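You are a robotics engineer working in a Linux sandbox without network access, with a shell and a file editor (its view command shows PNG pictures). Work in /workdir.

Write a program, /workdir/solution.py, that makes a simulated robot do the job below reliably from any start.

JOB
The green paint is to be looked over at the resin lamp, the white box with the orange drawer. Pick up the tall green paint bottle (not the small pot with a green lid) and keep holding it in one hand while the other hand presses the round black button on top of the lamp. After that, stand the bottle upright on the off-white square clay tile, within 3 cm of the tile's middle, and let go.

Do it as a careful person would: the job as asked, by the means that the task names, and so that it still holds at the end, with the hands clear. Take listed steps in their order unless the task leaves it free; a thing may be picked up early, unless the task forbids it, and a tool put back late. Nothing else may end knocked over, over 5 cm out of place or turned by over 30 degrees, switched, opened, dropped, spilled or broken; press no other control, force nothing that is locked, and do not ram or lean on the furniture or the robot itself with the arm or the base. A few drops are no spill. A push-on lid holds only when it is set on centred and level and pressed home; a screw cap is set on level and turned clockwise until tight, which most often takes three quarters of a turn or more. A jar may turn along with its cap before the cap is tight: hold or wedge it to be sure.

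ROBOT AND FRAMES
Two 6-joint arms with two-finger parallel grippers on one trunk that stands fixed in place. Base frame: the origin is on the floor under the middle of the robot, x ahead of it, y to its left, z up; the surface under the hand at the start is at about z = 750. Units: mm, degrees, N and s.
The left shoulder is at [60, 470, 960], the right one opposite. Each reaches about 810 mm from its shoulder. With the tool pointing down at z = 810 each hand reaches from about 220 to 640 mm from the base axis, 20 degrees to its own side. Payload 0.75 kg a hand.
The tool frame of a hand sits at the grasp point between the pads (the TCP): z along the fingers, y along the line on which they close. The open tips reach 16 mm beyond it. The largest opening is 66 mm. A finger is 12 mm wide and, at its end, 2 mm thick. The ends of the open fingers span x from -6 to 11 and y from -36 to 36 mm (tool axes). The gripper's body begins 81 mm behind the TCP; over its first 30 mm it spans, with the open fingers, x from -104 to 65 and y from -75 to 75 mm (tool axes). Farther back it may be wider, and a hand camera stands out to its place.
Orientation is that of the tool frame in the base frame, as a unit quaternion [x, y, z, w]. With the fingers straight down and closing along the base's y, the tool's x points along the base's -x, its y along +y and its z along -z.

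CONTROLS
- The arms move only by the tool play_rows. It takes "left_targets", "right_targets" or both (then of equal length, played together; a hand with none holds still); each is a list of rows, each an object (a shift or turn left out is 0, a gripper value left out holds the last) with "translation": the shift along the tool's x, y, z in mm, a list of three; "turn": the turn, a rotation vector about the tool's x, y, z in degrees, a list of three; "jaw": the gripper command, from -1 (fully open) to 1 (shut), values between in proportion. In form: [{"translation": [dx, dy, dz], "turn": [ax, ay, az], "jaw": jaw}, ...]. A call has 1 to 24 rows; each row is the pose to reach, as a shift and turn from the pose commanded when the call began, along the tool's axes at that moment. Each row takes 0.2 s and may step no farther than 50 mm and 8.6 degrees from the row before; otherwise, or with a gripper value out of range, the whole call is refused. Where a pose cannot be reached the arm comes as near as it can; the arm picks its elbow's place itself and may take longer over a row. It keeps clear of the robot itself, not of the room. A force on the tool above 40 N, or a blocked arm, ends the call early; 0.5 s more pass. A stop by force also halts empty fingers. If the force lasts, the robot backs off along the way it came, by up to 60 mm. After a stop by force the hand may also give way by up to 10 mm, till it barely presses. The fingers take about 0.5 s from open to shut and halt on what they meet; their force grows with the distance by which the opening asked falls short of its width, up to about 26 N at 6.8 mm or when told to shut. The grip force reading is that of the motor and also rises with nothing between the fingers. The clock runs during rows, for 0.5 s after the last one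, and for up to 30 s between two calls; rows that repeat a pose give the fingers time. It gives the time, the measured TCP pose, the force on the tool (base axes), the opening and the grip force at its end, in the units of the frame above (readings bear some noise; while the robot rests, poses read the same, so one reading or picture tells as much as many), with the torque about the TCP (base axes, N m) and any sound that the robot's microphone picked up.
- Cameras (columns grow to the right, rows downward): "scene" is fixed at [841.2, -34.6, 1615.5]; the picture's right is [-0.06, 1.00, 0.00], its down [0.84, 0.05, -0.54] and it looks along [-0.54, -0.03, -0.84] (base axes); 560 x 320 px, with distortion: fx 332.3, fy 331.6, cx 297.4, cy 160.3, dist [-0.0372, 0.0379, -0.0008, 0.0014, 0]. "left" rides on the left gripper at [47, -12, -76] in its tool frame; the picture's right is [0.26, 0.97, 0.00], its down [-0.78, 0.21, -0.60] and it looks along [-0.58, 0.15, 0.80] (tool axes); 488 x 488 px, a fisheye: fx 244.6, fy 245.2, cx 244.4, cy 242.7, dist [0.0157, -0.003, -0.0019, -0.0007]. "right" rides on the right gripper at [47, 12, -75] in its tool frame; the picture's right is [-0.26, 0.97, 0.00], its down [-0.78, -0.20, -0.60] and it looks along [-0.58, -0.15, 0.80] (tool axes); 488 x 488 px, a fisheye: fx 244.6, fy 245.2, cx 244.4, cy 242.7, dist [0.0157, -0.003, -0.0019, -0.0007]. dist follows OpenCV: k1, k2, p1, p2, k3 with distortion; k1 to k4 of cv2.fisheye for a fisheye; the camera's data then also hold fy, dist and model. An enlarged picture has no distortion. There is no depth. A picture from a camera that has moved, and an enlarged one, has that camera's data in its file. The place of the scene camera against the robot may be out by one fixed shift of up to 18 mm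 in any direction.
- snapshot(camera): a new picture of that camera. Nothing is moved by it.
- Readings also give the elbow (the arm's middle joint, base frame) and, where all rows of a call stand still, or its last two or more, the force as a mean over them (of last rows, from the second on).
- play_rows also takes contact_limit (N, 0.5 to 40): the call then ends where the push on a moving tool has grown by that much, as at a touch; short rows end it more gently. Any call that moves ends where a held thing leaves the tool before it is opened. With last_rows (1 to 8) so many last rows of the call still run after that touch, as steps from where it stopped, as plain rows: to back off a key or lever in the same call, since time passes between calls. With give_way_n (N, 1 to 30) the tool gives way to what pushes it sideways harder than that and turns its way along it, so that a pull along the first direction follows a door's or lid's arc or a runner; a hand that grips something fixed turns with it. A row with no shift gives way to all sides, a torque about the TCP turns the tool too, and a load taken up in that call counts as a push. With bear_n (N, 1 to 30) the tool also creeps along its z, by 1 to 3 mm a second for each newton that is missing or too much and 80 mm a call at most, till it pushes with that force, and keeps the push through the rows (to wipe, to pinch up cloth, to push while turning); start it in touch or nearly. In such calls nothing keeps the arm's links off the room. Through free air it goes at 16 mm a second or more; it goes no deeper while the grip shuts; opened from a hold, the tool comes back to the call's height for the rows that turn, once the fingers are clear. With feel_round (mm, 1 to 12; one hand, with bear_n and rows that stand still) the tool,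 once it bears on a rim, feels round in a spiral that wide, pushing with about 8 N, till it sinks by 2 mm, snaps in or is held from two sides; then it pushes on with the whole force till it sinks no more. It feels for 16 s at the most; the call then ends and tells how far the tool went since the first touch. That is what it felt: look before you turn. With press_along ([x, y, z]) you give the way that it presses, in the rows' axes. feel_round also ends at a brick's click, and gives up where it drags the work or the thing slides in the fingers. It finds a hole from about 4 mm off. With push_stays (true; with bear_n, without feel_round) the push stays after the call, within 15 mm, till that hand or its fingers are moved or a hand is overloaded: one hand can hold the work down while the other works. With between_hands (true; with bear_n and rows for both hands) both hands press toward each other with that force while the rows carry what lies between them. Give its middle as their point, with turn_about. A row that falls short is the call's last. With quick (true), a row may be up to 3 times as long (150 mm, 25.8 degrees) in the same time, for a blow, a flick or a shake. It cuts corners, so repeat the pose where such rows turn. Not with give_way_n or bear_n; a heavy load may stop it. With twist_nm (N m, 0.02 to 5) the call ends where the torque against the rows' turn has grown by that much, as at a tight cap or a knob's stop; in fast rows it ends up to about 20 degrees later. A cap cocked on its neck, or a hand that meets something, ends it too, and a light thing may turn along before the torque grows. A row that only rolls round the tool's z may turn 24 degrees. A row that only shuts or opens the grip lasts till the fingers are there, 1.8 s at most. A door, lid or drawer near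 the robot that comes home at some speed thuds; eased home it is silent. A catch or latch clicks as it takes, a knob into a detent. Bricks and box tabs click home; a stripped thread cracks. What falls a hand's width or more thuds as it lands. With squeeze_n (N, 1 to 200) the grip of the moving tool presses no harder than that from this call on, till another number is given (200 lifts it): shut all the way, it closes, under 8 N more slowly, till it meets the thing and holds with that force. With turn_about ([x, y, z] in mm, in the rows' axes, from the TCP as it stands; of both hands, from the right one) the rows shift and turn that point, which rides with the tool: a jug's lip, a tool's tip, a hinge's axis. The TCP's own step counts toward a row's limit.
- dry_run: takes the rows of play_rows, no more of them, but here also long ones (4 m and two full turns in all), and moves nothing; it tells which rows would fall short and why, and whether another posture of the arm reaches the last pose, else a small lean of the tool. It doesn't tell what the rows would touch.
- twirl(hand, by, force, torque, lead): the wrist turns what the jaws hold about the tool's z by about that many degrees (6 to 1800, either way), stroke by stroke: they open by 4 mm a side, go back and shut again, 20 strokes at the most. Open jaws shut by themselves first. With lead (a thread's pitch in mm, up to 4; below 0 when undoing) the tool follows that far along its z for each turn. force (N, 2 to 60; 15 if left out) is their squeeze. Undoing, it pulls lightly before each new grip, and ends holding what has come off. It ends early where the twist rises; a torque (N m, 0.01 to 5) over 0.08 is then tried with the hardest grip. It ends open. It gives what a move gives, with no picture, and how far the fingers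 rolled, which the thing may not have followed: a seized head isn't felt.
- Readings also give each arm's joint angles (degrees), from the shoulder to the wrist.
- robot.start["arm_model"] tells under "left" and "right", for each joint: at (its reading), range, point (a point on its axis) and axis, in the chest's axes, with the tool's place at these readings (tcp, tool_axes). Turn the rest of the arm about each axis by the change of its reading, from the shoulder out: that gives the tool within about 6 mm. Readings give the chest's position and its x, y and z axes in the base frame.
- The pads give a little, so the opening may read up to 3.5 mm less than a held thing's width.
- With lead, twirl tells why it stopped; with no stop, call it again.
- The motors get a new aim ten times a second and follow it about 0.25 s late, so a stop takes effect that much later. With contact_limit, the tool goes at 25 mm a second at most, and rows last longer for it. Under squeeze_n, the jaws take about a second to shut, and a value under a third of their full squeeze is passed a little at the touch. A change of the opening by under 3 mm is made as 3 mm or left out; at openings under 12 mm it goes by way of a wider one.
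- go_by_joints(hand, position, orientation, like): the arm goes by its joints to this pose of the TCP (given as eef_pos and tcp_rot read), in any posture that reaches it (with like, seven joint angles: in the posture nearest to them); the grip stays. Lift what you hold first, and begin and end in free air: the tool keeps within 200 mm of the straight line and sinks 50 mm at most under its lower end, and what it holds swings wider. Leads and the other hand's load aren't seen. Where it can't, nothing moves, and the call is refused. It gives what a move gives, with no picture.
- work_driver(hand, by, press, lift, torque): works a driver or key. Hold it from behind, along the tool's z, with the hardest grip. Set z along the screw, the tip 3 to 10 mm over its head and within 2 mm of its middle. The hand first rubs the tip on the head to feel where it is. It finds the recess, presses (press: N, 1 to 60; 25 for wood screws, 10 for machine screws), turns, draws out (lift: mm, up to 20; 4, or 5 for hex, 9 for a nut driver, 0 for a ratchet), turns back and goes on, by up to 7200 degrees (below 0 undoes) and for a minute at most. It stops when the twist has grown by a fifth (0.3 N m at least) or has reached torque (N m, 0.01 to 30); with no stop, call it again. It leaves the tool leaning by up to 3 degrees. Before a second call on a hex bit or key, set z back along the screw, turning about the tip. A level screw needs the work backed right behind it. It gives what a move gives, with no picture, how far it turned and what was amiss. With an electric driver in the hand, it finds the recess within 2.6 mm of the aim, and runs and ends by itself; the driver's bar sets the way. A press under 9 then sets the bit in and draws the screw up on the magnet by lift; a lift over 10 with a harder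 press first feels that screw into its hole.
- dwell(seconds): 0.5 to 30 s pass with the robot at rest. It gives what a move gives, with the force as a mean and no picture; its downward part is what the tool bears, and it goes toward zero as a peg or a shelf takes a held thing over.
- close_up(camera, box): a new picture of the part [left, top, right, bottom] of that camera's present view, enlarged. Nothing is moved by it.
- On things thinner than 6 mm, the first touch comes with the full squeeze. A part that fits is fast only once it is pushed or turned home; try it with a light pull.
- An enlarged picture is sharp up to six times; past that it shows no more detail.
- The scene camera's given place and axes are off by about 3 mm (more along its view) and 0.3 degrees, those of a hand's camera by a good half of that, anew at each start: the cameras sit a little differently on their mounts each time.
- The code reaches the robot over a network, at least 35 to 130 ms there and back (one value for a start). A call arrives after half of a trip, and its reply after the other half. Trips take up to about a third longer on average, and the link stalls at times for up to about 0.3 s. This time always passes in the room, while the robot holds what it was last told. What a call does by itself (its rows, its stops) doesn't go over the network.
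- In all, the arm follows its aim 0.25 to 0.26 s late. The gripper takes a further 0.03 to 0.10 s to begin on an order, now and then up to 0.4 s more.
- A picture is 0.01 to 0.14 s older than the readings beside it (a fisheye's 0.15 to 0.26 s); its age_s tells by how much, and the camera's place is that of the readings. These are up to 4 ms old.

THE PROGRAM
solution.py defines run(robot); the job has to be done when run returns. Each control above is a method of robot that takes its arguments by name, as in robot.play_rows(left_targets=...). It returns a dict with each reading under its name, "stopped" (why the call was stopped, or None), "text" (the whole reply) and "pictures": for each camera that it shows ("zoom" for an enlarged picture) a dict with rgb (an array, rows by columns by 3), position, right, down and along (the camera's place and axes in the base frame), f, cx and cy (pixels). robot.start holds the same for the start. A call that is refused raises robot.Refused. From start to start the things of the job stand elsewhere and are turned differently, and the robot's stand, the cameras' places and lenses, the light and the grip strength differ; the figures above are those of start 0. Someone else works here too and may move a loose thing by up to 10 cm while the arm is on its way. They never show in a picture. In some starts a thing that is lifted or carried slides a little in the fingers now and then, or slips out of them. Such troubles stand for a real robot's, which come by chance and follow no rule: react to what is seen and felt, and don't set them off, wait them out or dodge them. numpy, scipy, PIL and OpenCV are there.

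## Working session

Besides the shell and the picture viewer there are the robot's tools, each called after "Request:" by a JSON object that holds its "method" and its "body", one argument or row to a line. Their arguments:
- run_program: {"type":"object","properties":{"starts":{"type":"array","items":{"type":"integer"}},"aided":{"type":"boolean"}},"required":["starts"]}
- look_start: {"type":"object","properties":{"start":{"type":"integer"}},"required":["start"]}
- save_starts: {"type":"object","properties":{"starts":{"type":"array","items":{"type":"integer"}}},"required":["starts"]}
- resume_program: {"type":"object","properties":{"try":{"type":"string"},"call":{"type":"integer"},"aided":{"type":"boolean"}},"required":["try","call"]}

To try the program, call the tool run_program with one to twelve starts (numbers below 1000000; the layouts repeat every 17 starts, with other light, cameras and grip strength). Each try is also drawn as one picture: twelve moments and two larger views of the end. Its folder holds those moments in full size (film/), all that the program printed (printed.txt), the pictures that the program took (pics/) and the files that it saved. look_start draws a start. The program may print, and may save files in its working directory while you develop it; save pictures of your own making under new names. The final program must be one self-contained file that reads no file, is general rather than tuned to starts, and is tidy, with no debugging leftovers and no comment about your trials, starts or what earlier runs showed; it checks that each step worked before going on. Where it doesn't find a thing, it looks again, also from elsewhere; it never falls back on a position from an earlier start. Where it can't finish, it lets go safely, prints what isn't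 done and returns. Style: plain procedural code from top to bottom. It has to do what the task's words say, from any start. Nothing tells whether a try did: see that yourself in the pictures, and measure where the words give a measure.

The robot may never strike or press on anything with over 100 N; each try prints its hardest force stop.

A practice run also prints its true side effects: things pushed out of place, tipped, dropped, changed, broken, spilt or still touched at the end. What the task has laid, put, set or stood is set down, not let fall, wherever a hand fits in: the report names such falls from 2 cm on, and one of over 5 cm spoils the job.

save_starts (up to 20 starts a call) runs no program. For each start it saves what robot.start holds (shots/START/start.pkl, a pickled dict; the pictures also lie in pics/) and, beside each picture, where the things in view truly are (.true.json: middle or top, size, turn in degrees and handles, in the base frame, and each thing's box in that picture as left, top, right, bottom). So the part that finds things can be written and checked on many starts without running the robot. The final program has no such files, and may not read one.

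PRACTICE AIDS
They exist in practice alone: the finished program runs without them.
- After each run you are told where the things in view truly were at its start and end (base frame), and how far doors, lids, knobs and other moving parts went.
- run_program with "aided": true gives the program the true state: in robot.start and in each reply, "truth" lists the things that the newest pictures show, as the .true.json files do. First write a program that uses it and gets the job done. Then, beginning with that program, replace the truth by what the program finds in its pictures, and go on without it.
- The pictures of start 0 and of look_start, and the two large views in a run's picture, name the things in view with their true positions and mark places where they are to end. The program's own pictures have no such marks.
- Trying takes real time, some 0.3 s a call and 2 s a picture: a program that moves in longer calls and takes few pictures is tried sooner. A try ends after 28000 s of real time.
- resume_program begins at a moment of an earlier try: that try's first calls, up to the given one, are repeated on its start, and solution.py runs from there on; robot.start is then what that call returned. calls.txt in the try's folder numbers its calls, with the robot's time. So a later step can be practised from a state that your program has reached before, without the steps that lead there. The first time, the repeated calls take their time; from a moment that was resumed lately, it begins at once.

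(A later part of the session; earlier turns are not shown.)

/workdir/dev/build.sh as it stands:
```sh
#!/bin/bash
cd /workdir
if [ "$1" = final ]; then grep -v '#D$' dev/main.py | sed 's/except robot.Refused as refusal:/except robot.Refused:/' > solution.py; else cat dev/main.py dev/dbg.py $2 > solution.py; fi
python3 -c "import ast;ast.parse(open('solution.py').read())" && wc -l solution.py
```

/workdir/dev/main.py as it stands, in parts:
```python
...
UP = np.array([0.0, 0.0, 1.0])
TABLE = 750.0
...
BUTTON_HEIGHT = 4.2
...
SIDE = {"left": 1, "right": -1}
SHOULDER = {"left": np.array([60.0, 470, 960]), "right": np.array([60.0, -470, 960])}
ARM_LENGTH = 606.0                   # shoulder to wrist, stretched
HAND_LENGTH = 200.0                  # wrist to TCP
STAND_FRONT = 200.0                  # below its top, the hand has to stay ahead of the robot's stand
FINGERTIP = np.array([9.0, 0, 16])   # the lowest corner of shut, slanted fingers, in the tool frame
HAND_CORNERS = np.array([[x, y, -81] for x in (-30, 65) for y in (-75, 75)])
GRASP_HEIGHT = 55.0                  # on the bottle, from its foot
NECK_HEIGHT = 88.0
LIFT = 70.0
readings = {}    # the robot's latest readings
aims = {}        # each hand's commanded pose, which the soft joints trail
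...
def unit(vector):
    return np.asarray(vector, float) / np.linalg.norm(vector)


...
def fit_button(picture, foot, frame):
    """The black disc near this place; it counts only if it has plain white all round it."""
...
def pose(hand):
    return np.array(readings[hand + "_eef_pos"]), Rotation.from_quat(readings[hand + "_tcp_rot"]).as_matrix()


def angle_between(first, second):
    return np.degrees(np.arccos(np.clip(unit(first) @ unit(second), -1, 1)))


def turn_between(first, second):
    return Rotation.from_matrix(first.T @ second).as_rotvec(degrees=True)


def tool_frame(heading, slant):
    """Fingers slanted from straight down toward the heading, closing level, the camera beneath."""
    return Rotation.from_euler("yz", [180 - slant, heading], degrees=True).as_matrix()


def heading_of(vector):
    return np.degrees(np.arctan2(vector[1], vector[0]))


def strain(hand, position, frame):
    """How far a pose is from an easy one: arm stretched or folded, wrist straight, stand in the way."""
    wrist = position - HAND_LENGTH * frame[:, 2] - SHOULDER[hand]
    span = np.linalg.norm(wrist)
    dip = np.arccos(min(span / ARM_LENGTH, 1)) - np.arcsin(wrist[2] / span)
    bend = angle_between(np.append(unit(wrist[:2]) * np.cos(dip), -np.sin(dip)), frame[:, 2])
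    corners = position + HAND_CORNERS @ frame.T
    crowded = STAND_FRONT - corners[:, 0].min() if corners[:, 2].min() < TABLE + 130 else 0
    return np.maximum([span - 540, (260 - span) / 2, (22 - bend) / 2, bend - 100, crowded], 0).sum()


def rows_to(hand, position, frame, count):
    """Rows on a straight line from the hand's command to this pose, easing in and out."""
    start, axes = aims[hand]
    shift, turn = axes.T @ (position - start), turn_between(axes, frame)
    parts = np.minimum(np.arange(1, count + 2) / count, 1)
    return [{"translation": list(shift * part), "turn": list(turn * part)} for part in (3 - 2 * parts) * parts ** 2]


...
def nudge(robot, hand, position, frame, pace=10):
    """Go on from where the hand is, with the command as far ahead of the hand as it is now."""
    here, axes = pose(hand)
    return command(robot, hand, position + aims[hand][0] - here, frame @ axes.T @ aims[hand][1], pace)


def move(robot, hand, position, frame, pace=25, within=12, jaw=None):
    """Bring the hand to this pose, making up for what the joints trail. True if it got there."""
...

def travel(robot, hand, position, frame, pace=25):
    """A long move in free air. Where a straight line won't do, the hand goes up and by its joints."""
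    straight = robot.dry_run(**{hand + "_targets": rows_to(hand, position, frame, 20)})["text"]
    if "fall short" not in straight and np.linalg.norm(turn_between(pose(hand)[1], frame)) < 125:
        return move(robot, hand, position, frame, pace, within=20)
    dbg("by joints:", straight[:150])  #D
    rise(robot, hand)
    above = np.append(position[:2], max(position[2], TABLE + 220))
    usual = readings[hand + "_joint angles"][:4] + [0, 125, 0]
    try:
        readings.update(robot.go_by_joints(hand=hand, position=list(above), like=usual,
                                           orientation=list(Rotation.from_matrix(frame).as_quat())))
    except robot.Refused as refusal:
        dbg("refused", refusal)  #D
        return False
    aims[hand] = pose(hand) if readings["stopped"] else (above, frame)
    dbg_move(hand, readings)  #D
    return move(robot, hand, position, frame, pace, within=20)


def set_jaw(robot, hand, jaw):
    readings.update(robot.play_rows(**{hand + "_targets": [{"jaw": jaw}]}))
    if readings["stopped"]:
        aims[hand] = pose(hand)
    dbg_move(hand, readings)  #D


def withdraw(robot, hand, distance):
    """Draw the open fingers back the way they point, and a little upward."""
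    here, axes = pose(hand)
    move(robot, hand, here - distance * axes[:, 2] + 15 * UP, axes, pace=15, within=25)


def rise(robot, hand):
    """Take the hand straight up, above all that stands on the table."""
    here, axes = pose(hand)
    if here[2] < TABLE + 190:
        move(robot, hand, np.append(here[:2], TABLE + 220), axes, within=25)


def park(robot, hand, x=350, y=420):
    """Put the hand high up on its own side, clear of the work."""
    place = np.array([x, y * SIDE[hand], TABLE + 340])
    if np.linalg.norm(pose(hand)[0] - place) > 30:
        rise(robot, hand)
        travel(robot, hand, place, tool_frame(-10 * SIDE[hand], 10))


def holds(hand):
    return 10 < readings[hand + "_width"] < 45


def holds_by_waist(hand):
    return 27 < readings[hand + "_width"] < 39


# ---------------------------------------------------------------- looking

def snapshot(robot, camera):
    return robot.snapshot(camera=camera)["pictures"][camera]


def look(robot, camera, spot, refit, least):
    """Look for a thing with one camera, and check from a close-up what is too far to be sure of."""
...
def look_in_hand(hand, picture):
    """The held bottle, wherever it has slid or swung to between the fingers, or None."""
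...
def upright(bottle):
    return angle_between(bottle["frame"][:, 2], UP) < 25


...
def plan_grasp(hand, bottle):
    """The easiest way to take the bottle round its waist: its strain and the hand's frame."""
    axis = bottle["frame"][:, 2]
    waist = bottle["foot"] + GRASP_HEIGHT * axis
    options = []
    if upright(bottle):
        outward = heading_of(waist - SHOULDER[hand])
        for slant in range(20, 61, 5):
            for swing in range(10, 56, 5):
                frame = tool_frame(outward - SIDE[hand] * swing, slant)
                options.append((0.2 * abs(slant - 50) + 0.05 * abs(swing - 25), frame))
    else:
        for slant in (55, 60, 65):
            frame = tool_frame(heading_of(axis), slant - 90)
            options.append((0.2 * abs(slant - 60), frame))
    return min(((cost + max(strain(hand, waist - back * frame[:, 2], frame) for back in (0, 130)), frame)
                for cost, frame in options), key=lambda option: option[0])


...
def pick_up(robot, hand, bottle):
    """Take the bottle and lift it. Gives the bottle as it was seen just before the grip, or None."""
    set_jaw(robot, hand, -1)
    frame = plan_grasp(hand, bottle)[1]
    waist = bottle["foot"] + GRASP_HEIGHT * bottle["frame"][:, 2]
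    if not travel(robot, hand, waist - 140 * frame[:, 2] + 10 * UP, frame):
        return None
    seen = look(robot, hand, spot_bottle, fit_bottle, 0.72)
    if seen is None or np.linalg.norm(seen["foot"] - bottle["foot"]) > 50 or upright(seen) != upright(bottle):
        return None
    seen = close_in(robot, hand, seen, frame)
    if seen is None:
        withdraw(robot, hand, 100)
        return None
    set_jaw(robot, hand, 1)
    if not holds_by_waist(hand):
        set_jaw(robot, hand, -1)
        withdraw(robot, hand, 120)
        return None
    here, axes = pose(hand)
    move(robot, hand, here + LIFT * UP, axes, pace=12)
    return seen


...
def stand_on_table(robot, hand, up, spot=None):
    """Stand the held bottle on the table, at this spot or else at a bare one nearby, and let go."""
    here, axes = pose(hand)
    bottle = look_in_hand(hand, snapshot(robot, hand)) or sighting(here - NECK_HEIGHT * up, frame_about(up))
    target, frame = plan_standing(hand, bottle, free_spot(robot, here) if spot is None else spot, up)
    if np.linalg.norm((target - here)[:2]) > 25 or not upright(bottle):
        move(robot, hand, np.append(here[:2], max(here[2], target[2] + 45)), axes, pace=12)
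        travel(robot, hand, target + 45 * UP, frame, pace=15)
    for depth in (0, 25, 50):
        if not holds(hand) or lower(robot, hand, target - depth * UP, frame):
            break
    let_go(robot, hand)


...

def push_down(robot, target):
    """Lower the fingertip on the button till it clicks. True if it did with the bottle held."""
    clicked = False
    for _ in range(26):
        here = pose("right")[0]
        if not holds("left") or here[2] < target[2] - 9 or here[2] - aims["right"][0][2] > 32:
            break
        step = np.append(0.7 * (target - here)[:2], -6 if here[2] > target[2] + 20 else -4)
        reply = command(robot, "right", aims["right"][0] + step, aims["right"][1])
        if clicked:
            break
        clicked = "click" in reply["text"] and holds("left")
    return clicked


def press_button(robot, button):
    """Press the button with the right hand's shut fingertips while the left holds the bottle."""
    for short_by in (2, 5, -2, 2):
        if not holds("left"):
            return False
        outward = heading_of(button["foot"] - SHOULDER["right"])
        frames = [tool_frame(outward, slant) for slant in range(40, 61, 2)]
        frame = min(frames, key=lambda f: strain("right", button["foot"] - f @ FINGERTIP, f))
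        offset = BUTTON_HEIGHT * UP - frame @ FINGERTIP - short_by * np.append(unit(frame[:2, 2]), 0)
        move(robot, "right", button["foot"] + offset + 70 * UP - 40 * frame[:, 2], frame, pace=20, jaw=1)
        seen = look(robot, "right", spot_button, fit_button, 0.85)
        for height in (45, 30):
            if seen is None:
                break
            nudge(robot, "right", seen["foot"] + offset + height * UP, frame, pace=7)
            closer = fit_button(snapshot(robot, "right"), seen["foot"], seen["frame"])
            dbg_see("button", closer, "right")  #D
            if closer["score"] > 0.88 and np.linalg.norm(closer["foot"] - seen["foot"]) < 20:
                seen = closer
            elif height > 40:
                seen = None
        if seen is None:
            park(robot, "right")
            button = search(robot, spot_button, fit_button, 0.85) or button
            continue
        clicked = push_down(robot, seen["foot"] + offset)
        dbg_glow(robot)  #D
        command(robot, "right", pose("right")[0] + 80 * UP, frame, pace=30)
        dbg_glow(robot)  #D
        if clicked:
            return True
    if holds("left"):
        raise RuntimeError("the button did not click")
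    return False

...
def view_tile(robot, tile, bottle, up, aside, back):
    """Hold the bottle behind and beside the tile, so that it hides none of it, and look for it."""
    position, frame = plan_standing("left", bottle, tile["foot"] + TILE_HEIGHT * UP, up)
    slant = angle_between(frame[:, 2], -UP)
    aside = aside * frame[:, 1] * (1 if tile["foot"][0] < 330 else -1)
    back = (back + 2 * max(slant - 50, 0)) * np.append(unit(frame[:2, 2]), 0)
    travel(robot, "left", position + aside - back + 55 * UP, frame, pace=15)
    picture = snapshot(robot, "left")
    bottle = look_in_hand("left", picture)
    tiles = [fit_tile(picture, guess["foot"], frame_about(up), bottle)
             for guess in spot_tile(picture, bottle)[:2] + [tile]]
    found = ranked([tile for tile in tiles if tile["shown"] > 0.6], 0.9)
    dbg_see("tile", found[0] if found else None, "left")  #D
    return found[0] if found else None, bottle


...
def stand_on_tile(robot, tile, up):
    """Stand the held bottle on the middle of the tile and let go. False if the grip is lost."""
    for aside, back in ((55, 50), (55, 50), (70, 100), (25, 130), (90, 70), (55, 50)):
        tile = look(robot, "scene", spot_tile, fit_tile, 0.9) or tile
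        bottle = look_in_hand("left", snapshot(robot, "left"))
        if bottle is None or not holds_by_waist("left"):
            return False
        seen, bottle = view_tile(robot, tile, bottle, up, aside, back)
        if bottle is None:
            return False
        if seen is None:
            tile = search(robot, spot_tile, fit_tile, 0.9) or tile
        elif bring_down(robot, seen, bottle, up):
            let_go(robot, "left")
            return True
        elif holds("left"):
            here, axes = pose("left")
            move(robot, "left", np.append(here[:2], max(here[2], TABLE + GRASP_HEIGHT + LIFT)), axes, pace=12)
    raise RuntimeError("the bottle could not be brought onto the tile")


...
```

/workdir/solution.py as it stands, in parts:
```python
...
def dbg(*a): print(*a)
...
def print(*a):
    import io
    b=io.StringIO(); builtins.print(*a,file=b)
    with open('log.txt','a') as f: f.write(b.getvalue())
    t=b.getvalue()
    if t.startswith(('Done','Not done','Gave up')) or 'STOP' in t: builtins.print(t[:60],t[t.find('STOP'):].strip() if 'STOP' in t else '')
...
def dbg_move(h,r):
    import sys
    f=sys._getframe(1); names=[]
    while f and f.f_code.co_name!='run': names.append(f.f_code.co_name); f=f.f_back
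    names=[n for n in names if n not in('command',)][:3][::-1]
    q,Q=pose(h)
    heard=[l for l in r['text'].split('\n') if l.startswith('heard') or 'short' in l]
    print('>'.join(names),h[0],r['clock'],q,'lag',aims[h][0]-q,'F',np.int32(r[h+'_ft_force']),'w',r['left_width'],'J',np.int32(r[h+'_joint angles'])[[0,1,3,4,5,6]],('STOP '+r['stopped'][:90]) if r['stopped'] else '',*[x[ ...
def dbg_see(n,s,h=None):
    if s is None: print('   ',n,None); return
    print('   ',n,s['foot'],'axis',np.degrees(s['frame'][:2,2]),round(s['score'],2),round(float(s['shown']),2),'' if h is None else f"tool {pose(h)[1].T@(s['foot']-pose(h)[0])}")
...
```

View /tmp/s.png

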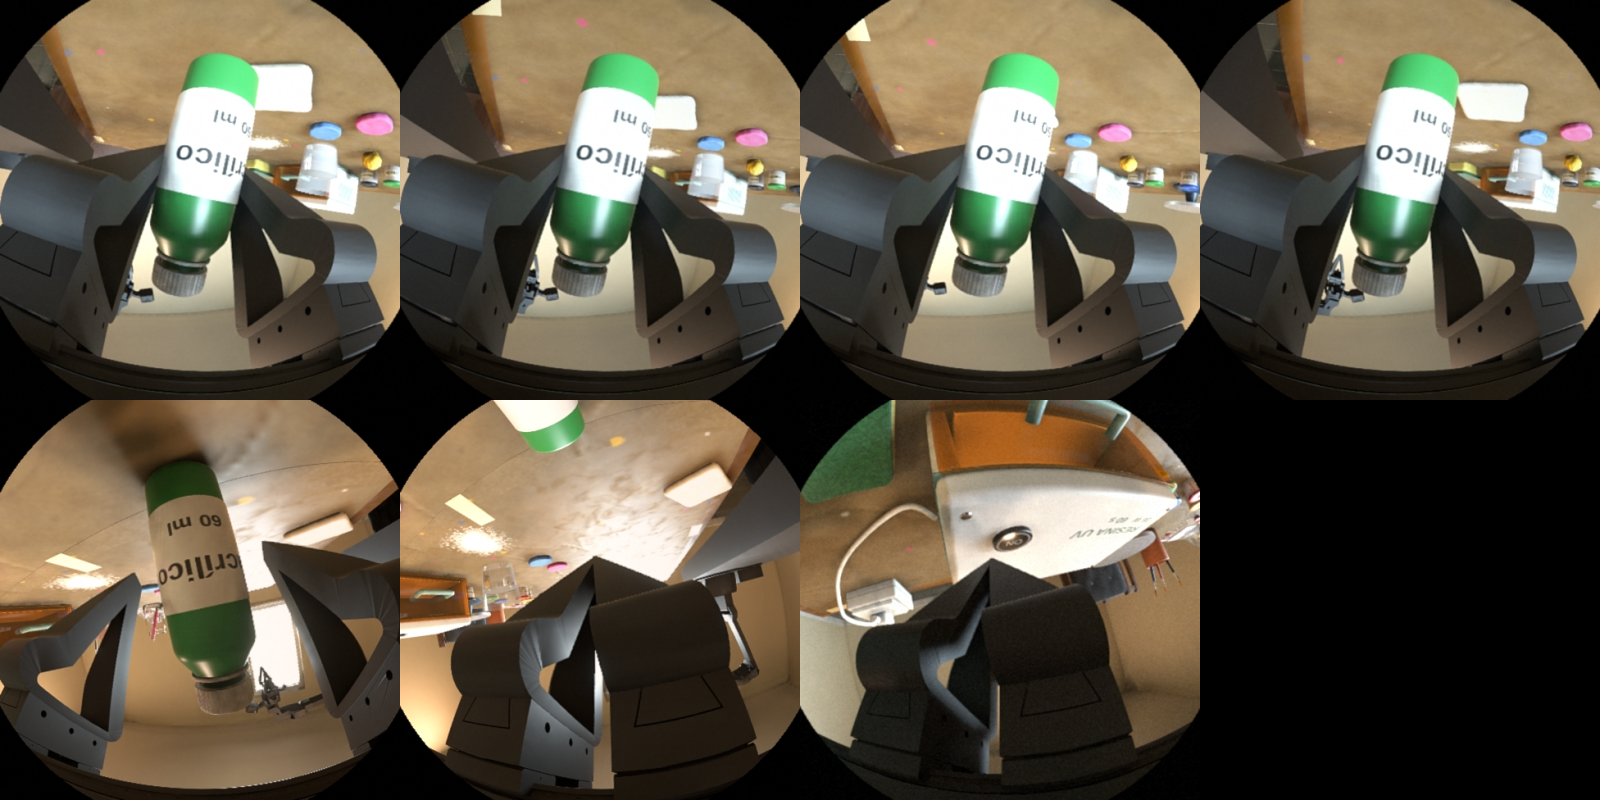

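```bash
cd /workdir && python3 - <<'E'
s=open('dev/main.py').read()
def rep(old,new):
    global s
    assert s.count(old)==1,(s.count(old),old)
    s=s.replace(old,new)
def between(a,b): return s[s.index(a):s.index(b)]
rep(between('def strain(','def rows_to('),'''def strain(hand, position, frame):
    """How far a pose is from an easy one: arm stretched or folded, wrist at a limit, stand in the way."""
    wrist = position - HAND_LENGTH * frame[:, 2] - SHOULDER[hand]
    span = np.linalg.norm(wrist)
    dip = np.arccos(min(span / ARM_LENGTH, 1)) - np.arcsin(wrist[2] / span)
    forearm = np.append(unit(wrist[:2]) * np.cos(dip), -np.sin(dip))
    bend = angle_between(forearm, frame[:, 2])
    roll = abs(heading_of(-frame.T @ forearm))
    corners = position + HAND_CORNERS @ frame.T
    crowded = STAND_FRONT - corners[:, 0].min() if corners[:, 2].min() < TABLE + 130 else 0
    excess = [span - 540, (260 - span) / 2, (22 - bend) / 2, bend - 100, 2 * (roll - 155), crowded]
    return np.maximum(excess, 0).sum()


''')
rep(between('def travel(','def set_jaw('),'''def rise(robot, hand):
    """Take the hand straight up, above all that stands on the table."""
    here, axes = pose(hand)
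    height = TABLE + (160 if holds(hand) else 220)
    if here[2] < height - 30:
        move(robot, hand, np.append(here[:2], height), axes, pace=15, within=25)


def travel(robot, hand, position, frame, pace=25):
    """A long move in free air. Where a straight line won't do, the hand first turns, pointing down."""
    straight = robot.dry_run(**{hand + "_targets": rows_to(hand, position, frame, 20)})["text"]
    if "fall short" in straight or np.linalg.norm(turn_between(pose(hand)[1], frame)) > 110:
        dbg("by joints:", straight[:150])  #D
        rise(robot, hand)
        halt = np.array([320, 150 * SIDE[hand], pose(hand)[0][2]]), tool_frame(heading_of(frame[:, 1]) - 90, 0)
        try:
            readings.update(robot.go_by_joints(hand=hand, position=list(halt[0]), like=[50, 10, 0, 90, 0, 90, 0],
                                               orientation=list(Rotation.from_matrix(halt[1]).as_quat())))
        except robot.Refused as refusal:
            dbg("refused", refusal)  #D
            return False
        aims[hand] = pose(hand) if readings["stopped"] else halt
        dbg_move(hand, readings)  #D
    return move(robot, hand, position, frame, pace, within=20)


''')
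i=s.index('def rise(',s.index('def withdraw(')); s=s[:i]+s[s.index('def park('):]
rep("GRASP_HEIGHT = 55.0 ","GRASP_HEIGHT = 46.0 ")
rep("move(robot, hand, here + LIFT * UP, axes, pace=12)","move(robot, hand, here + LIFT * UP, axes, pace=4)")
rep("for slant in (55, 60, 65):","for slant in range(50, 71, 5):")
rep('''    if np.linalg.norm((target - here)[:2]) > 25 or not upright(bottle):
        move(robot, hand, np.append(here[:2], max(here[2], target[2] + 45)), axes, pace=12)
        travel(robot, hand, target + 45 * UP, frame, pace=15)
''','''    if np.linalg.norm((target - here)[:2]) > 30 and here[2] < target[2] + 35:
        move(robot, hand, np.append(here[:2], target[2] + 45), axes, pace=8)
    travel(robot, hand, target + 40 * UP, frame, pace=15)
''')
rep(between('        offset = BUTTON_HEIGHT * UP - frame','        if seen is None:\n            park(robot, "right")'),'''        ahead = np.append(unit(frame[:2, 2]), 0)
        offset = BUTTON_HEIGHT * UP - frame @ FINGERTIP - short_by * ahead
        move(robot, "right", button["foot"] + offset + 95 * UP - 40 * ahead, frame, pace=20, jaw=1)
        seen = look(robot, "right", spot_button, fit_button, 0.85)
        if seen is not None:
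            nudge(robot, "right", seen["foot"] + offset + 50 * UP - 22 * ahead, frame, pace=7)
            seen = follow_button(robot, seen, 35)
''')
rep('''        clicked = push_down(robot, seen["foot"] + offset)
''','''        nudge(robot, "right", seen["foot"] + offset + 28 * UP, frame, pace=7)
        if pose("right")[0][2] > seen["foot"][2] + offset[2] + 15:
            seen = follow_button(robot, seen, 12) or seen
        clicked = push_down(robot, seen["foot"] + offset)
''')
rep('''def push_down(''','''def follow_button(robot, button, within):
    """The button seen anew by the right hand, or None if it is not within so far of its place."""
    seen = fit_button(snapshot(robot, "right"), button["foot"], button["frame"])
    dbg_see("button", seen, "right")  #D
    return seen if seen["score"] > 0.86 and np.linalg.norm(seen["foot"] - button["foot"]) < within else None


def push_down(''')
rep(between('    aside = aside * frame[:, 1]','    picture = snapshot(robot, "left")\n    bottle = look_in_hand("left", picture)\n    tiles'),'''    behind = position - (back + 2 * max(slant - 50, 0)) * np.append(unit(frame[:2, 2]), 0) + 65 * UP
    places = [behind + side * aside * frame[:, 1] for side in (1, -1)]
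    travel(robot, "left", min(places, key=lambda p: strain("left", p, frame) + 0.2 * abs(p[0] - 330)), frame, pace=15)
''')
rep('tile["shown"] > 0.6], 0.9)','tile["shown"] > 0.35], 0.9)')
rep("((55, 50), (55, 50), (70, 100), (25, 130), (90, 70), (55, 50))","((70, 45), (90, 60), (70, 45), (110, 90), (50, 30), (90, 60))")
open('dev/main.py','w').write(s)
E
dev/build.sh; python3 - <<'E'
import sys; sys.path.insert(0,'/workdir')
import solution as S, numpy as np
f=S.tool_frame(-60,55); p=np.array([374.4,125.5,854.3])
for h in (-50,-60,-70,-80):
    f=S.tool_frame(h,55); w=p-200*f[:,2]-S.SHOULDER['left']; sp=np.linalg.norm(w); dip=np.arccos(sp/606)-np.arcsin(w[2]/sp)
    fa=np.append(S.unit(w[:2])*np.cos(dip),-np.sin(dip)); print(h,S.heading_of(w),S.angle_between(fa,f[:,2]),S.heading_of(-f.T@fa),S.strain('left',p,f))
E
```

```text
866 solution.py
-50 -46.32569065857927 23.430998032292486 -175.14249040510958 40.28498081021917
-60 -41.07329968111137 26.00641461503693 -156.7304979066439 3.460995813287809
-70 -36.40939685780178 31.194956779527622 -143.75114083520006 0.0
-80 -32.64053268660658 37.86850814898913 -135.74461543025956 0.0
```

Request:
{"method": "resume_program", "body": {
  "try": "010_start15",
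  "call": 95
}}

```text
start 15: the program ran to its end; ended at 308 s after 156 calls; force stops 0; side effects: none; picture: runs/011_start15/film.png
truly, at the start (base frame, mm): acrylic paint bottle middle [340.0, -193.0, 799.0], turned -14.0 degrees; resin lamp button middle [685.0, -180.0, 843.0], slid to -0.0 (shut 0.0, open 2.0); dry clay tile middle [239.0, -75.0, 754.0], turned 126.0 degrees; lid middle [340.0, -193.0, 846.0], turned -14.0 degrees; clay roller crank middle [616.0, -493.0, 874.0], turned to 0.0 degrees (shut 0.0, open 360.0); back roller middle [644.0, -445.0, 855.0], turned to 0.0 degrees (shut 0.0, open 360.0); pink polymer clay slab middle [510.0, -270.0, 754.0], turned -84.0 degrees; clay disc middle [511.0, 20.0, 754.0], turned -90.0 degrees; clay disc middle [510.0, 90.0, 754.0], turned -90.0 degrees; rinsing cup middle [575.0, -28.0, 788.0], turned -90.0 degrees; sponge middle [635.0, -265.0, 766.0]; yellow clay ball middle [616.0, 50.0, 763.0]
truly, at the end (base frame, mm): acrylic paint bottle middle [238.0, -83.0, 807.0], turned -7.0 degrees; resin lamp button middle [685.0, -180.0, 843.0], slid to -0.0 (shut 0.0, open 2.0); dry clay tile middle [239.0, -75.0, 754.0], turned 126.0 degrees; lid middle [238.0, -83.0, 854.0], turned -7.0 degrees; clay disc middle [511.0, 20.0, 754.0], turned -90.0 degrees; clay disc middle [510.0, 90.0, 754.0], turned -90.0 degrees; rinsing cup middle [575.0, -28.0, 788.0], turned -90.0 degrees; clay roller crank middle [616.0, -493.0, 874.0], turned to 0.0 degrees (shut 0.0, open 360.0); back roller middle [644.0, -445.0, 855.0], turned to 0.0 degrees (shut 0.0, open 360.0); yellow clay ball middle [616.0, 50.0, 763.0]; pink polymer clay slab middle [510.0, -270.0, 754.0], turned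 -84.0 degrees
truly, parts that move: resin lamp button slides from 0 (shut) to 2 (open) mm: -0 at the start, -0 to 1.5 on the way, -0 at the end; clay roller crank turns from 0 (shut) to 360 (open) degrees: 0 at the start, 0 to 0 on the way, 0 at the end; back roller turns from 0 (shut) to 360 (open) degrees: 0 at the start, 0 to 0 on the way, 0 at the end; resin lamp drawer slides from 0 (shut) to 100 (open) mm: 0 at the start, 0 to 0 on the way, 0 at the end; pink booklet cover turns from 0 (shut) to 178 (open) degrees: -0 at the start, -0 to -0 on the way, -0 at the end
take_bottle>pick_up>move r 129.9 [ 344.2 -271.7  812.4] lag  STOP stopped in row 13 (right hand): the held thing left the tool; the commanded pose is now th
pick_up>move>nudge l 213.2 [384.5 -80.8 865.7] lag [0. 0. 0. STOP stopped in row 7 (left hand): the held thing left the tool; the commanded pose is now the
Done.
```

```bash
cd /workdir && cat > dev/show.sh <<'E'
#!/bin/bash
grep -v "close-up\|>lower\|park\|push_down\|close_in\|^    bottle\|guess" /workdir/runs/$1/log.txt | sed 's/take_bottle>//; s/pick_up>//; s/np.float64//g; s/stand_on_tile>//; s/  */ /g' | cut -c1-${2:-135}
E
chmod +x dev/show.sh; dev/show.sh 011_start15
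```

```text
take right {'left': (386.0834245326647), 'right': (0.0)}
set_jaw r 110.4 [ 343.8 -285.5 928.6] lag [-0.6 0.9 -1.2] F [ 6 2 -8] w 65.8 J [ 6 0 132 61 58 -118] 
by joints: every row is in reach
travel>rise>move r 111.9 [ 342. -286.5 967.7] lag [1.8 1. 2.3] F [ 0 2 -11] w 65.8 J [ 6 -5 129 57 63 -110] 
travel r 115.9 [ 318.5 -153.1 962.9] lag [1.5 3.1 4.8] F [-11 -14 -4] w 65.8 J [ 50 12 92 0 75 143] 
travel>move r 118.5 [ 333.4 -345.8 896.1] lag [-1.2 -0.5 2.1] F [6 1 1] w 65.8 J [ 5 -3 133 38 52 74] 
set_jaw r 126.3 [ 349.5 -269.6 770.7] lag [3.6 1.9 1.4] F [-11 -2 6] w 65.8 J [ 19 22 131 66 30 51] 
move r 129.9 [ 344.2 -271.7 812.4] lag [0. 0. 0.] F [2 0 0] w 65.8 J [ 19 14 131 52 34 68] STOP stopped in row 13 (right hand): the hel
 held None
set_jaw r 131.5 [ 343.9 -271.6 812.3] lag [ 0.3 -0.1 0.1] F [2 0 0] w 65.8 J [ 19 14 131 52 34 68] 
withdraw>move r 133.9 [ 338.7 -320.2 905.4] lag [ 4.4 -0.1 9.2] F [ 0 1 -11] w 65.8 J [ 10 -2 129 36 53 81] 
take right {'left': (384.4066283340108), 'right': (0.0)}
set_jaw r 143.2 [ 350.1 -419.6 1081.3] lag [-0.1 -0.4 8.7] F [ 2 1 -5] w 65.8 J [ 9 -17 104 0 84 0] 
travel>move r 148.5 [ 336.6 -343.4 903.1] lag [-1.5 -0.5 -4.9] F [ 2 -1 6] w 65.8 J [ 5 -4 133 38 52 74] 
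set_jaw r 156.8 [ 352.9 -267. 769.6] lag [ 1.6 0.6 -1.7] F [-8 -3 5] w 65.8 J [ 19 23 130 66 29 53] 
move r 161.2 [ 347.2 -269.2 828.9] lag [ 5.7 2.2 10.7] F [ -1 0 -13] w 65.8 J [ 19 12 130 49 37 73] 
move>nudge r 162.8 [ 352.2 -267.1 839.5] lag [ 6.4 2.3 10.8] F [ 0 0 -12] w 65.8 J [ 19 10 129 49 37 74] 
 held [ 356.1 -217.6 835.8] axis [ -4.3 -57.1] 0.92 1.0 tool [41.1 0.7 28. ]
 held [ 356.2 -217.5 836.1] axis [ -4.2 -57.1] 0.92 1.0 tool [41.4 0.8 27.8]
by joints: every row is in reach
travel>rise>move r 165.5 [ 347.7 -268.1 897.8] lag [ 4.5 1. 12.2] F [ -1 0 -12] w 65.8 J [ 19 2 126 38 47 88] 
stand_on_table>travel r 168.0 [ 319.6 -152.7 885.6] lag [ 0.4 2.7 12.2] F [ 9 10 0] w 65.8 J [ 50 18 99 0 63 -35] 
stand_on_table>travel>move r 171.4 [358.2 -95.9 836.3] lag [1.9 0.5 3.2] F [0 0 5] w 65.8 J [ 34 29 120 108 47 -147] 
stand_on_table>let_go r 182.3 [362. -93.8 800. ] lag [0.1 1.4 3.5] F [2 0 1] w 65.8 J [ 34 36 118 112 49 -154] 
stand_on_table>let_go>set_jaw r 183.3 [361.6 -94.5 798.5] lag [0.5 2.1 5. ] F [ 0 -1 1] w 65.8 J [ 34 36 118 112 49 -153] 
let_go>withdraw>move r 185.8 [ 353.5 -200.6 855.5] lag [ 2.3 0.4 14.6] F [ 11 6 -10] w 65.8 J [ 18 21 131 93 54 -146] 
take left {'left': (0.0), 'right': (0.0)}
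set_jaw l 194.3 [ 348.5 422.5 1088.7] lag [0.2 0. 0. ] F [0 0 0] w 65.8 J [ 8 -19 104 1 84 -1] 
travel>move l 198.8 [350.6 21.7 893.9] lag [-0.4 -3.7 2.1] F [-8 9 2] w 65.8 J [ 46 23 104 73 30 -99] 
set_jaw l 206.6 [384.9 -81.2 801.7] lag [-1.5 -3. 2.6] F [-6 9 6] w 32.2 J [ 51 49 77 73 27 -93] 
move l 210.8 [382.2 -75.7 838.9] lag [ 2.7 -5.5 32.8] F [ 3 -4 -9] w 32.2 J [ 51 44 77 58 30 -78] 
move>nudge l 213.2 [384.5 -80.8 865.7] lag [0. 0. 0.] F [ 0 0 -1] w 0.0 J [ 51 42 76 58 31 -77] STOP stopped in row 7 (left hand): the 
 held None
set_jaw l 214.9 [384.4 -81.2 866.2] lag [ 0.1 0.4 -0.5] F [ 0 -1 0] w 65.8 J [ 51 42 76 59 31 -78] 
withdraw>move l 217.3 [380.7 -6.2 934.7] lag [ 0. 1.4 11. ] F [ 11 -14 -5] w 65.8 J [ 45 26 91 57 36 -79] 
take left {'left': (0.0), 'right': (116.6661373295792)}
set_jaw l 219.2 [380.6 -5.9 934.9] lag [ 0.1 1.1 10.8] F [ 9 -12 -4] w 65.8 J [ 45 26 91 57 36 -79] 
by joints: every row is in reach
travel>rise>move l 220.4 [379.4 -4.1 954.5] lag [ 1.2 -1.8 15.5] F [ 0 0 -8] w 65.8 J [ 45 24 89 52 39 -72] 
travel l 224.0 [319.7 150.6 939.1] lag [ 0.3 -0.6 15.4] F [ 5 -5 -3] w 65.8 J [ 50 14 93 0 73 143] 
travel>move l 226.2 [371.4 32.6 891.3] lag [ 5.1 -3.2 6.8] F [-9 11 2] w 65.8 J [ 47 27 88 26 44 124] 
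set_jaw l 233.6 [397.6 -29.9 776. ] lag [ 2.5 -3.9 8.1] F [-11 14 5] w 32.8 J [ 50 49 73 30 36 128] 
move l 237.6 [390.5 -22. 809.2] lag [ 7.1 -7.9 36.8] F [ -1 0 -10] w 32.8 J [ 50 45 72 25 43 134] 
move>nudge l 240.4 [399.4 -30.9 845.5] lag [ 5.3 -6.9 37.3] F [ 0 0 -9] w 32.2 J [ 50 42 71 25 43 135] 
 held [404. -78.6 841.1] axis [-8.2 56.6] 0.89 1.0 tool [39.2 2.6 27.7]
by joints: left hand would fall short: row 8, 9, 10, 11, 12, 13, 14, 15, 16, 17, 18, 19, 20, 21 (row 8: joint 6 at its end (1 is at the
travel>rise>move l 242.0 [395.1 -25.1 873.3] lag [ 4.3 -5.8 36.7] F [ 1 0 -9] w 32.2 J [ 50 40 67 21 52 139] 
rise>move>nudge l 243.4 [400.2 -32.3 909.8] lag [ 3.5 -4.4 36.9] F [ 0 0 -8] w 32.2 J [ 50 38 66 21 52 140] 
travel l 246.4 [317.4 151.4 892.7] lag [ 2.6 -1.4 17.1] F [ 9 -14 -1] w 32.2 J [ 51 18 98 0 66 -31] 
travel>move l 249.8 [400.4 -66.8 855.8] lag [ 0.9 -5.3 11.8] F [-9 12 4] w 32.2 J [ 48 43 85 99 29 -116] 
press_button>move r 254.6 [ 631. -209.2 949.7] lag [5. 2.2 7.3] F [-19 -9 0] w 32.2 J [24 31 76 0 30 0] 
press_button>nudge r 257.4 [ 665.7 -187.8 905.6] lag [4.8 2. 7.4] F [-21 -10 1] w 32.2 J [25 41 66 0 27 0] 
 button [ 686.3 -177.2 839.2] axis [1.5 0.8] 0.95 1.0 tool [29.9 0.7 63.7]
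press_button>nudge r 259.2 [ 681.6 -179.8 889.2] lag [3.4 1.8 7.4] F [-25 -11 0] w 32.2 J [25 47 60 -1 28 1] 
 button [ 684.1 -178. 841.3] axis [1.9 1. ] 0.96 1.0 tool [31.2 0.7 36.4]
press_button r 269.7 [ 674.4 -181.6 903. ] lag [ 4.8 2.1 37.7] F [-2 -2 -8] w 32.2 J [25 46 57 -1 35 1] 
rise>move>nudge r 272.2 [ 675.7 -180.8 969.1] lag [ 2.3 0.7 40.2] F [ 0 0 -9] w 32.2 J [25 44 48 0 47 1] 
 held [400.7 -73.2 804.2] axis [ 3.9 -9.2] 0.88 0.99 tool [42.3 1.9 27.5]
view_tile>travel>move l 281.5 [329.7 -40.8 863.2] lag [ 3.3 -2.4 10.1] F [-13 9 4] w 32.2 J [ 43 54 67 75 76 -119] 
 held [323.2 -50.6 810.8] axis [1.6 1.5] 0.89 0.99 tool [45.6 1.1 28.3]
 tile [248.2 -81.1 760.9] axis [0.7 1.6] 0.98 0.99 tool [ 69.2 -37.8 111.9]
bring_down>move l 285.4 [247.6 -66.2 842.2] lag [ 2.7 -5.3 27.5] F [ 10 -11 -10] w 32.2 J [ 54 42 95 97 51 -131] 
bring_down>move>nudge l 286.8 [250.2 -71.3 867.9] lag [ 2.8 -5.6 29.3] F [ 4 -5 -9] w 32.2 J [ 55 39 95 97 51 -131] 
 held [248.4 -81. 814.7] axis [-0.6 -0.4] 0.91 0.94 tool [45.9 1.5 28.7]
 tile [252.7 -75.3 756. ] axis [0.7 1.5] 0.97 0.36 tool [103. 3.2 44.1]
bring_down>nudge l 288.9 [256.7 -70.6 859.3] lag [ 1.1 -0.3 5. ] F [ 1 -2 4] w 32.2 J [ 54 41 95 101 52 -137] 
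 held [255.9 -83.1 806.9] axis [-1.7 2.7] 0.9 0.95 tool [45.3 1.6 29.2]
 tile [253.7 -74.4 756.9] axis [0.6 1.4] 0.97 0.43 tool [94.6 -5.4 39.1]
 held [255.1 -78.9 767.1] axis [-1.6 3.7] 0.9 0.95 tool [45.1 1.8 29.3]
 tile [255.3 -75.3 756.7] axis [0.9 0.9] 0.95 0.81 tool [56. 0.4 29.4]
stands_on [-2.8 2.6 10.4] 3.7
let_go l 300.8 [256.1 -65.8 819.3] lag [-0.9 -1.6 6. ] F [ 1 -2 3] w 32.2 J [ 54 46 95 106 53 -143] 
let_go>set_jaw l 301.8 [255.1 -65.1 817.6] lag [ 0.1 -2.3 7.7] F [ 3 -4 0] w 66.1 J [ 54 46 96 106 53 -143] 
let_go>withdraw>move l 304.4 [289.7 43.3 853.6] lag [ 3.1 -1.8 19.2] F [ 8 -8 -10] w 66.1 J [ 40 34 111 94 61 -143] 
 end bottle [204.3 -87.9 750. ] axis [-1.4 -0.9] 0.81 1.0 
 end tile [206.4 -79.2 742. ] axis [0.2 2. ] 0.95 0.67 
stands_on [-7. -5.9 7.7] 3.3
rise>move l 307.5 [287.5 45.7 949.9] lag [ 2.2 -2.4 20.1] F [ 1 0 -8] w 66.1 J [ 40 20 110 85 61 -123] 
Done.
```

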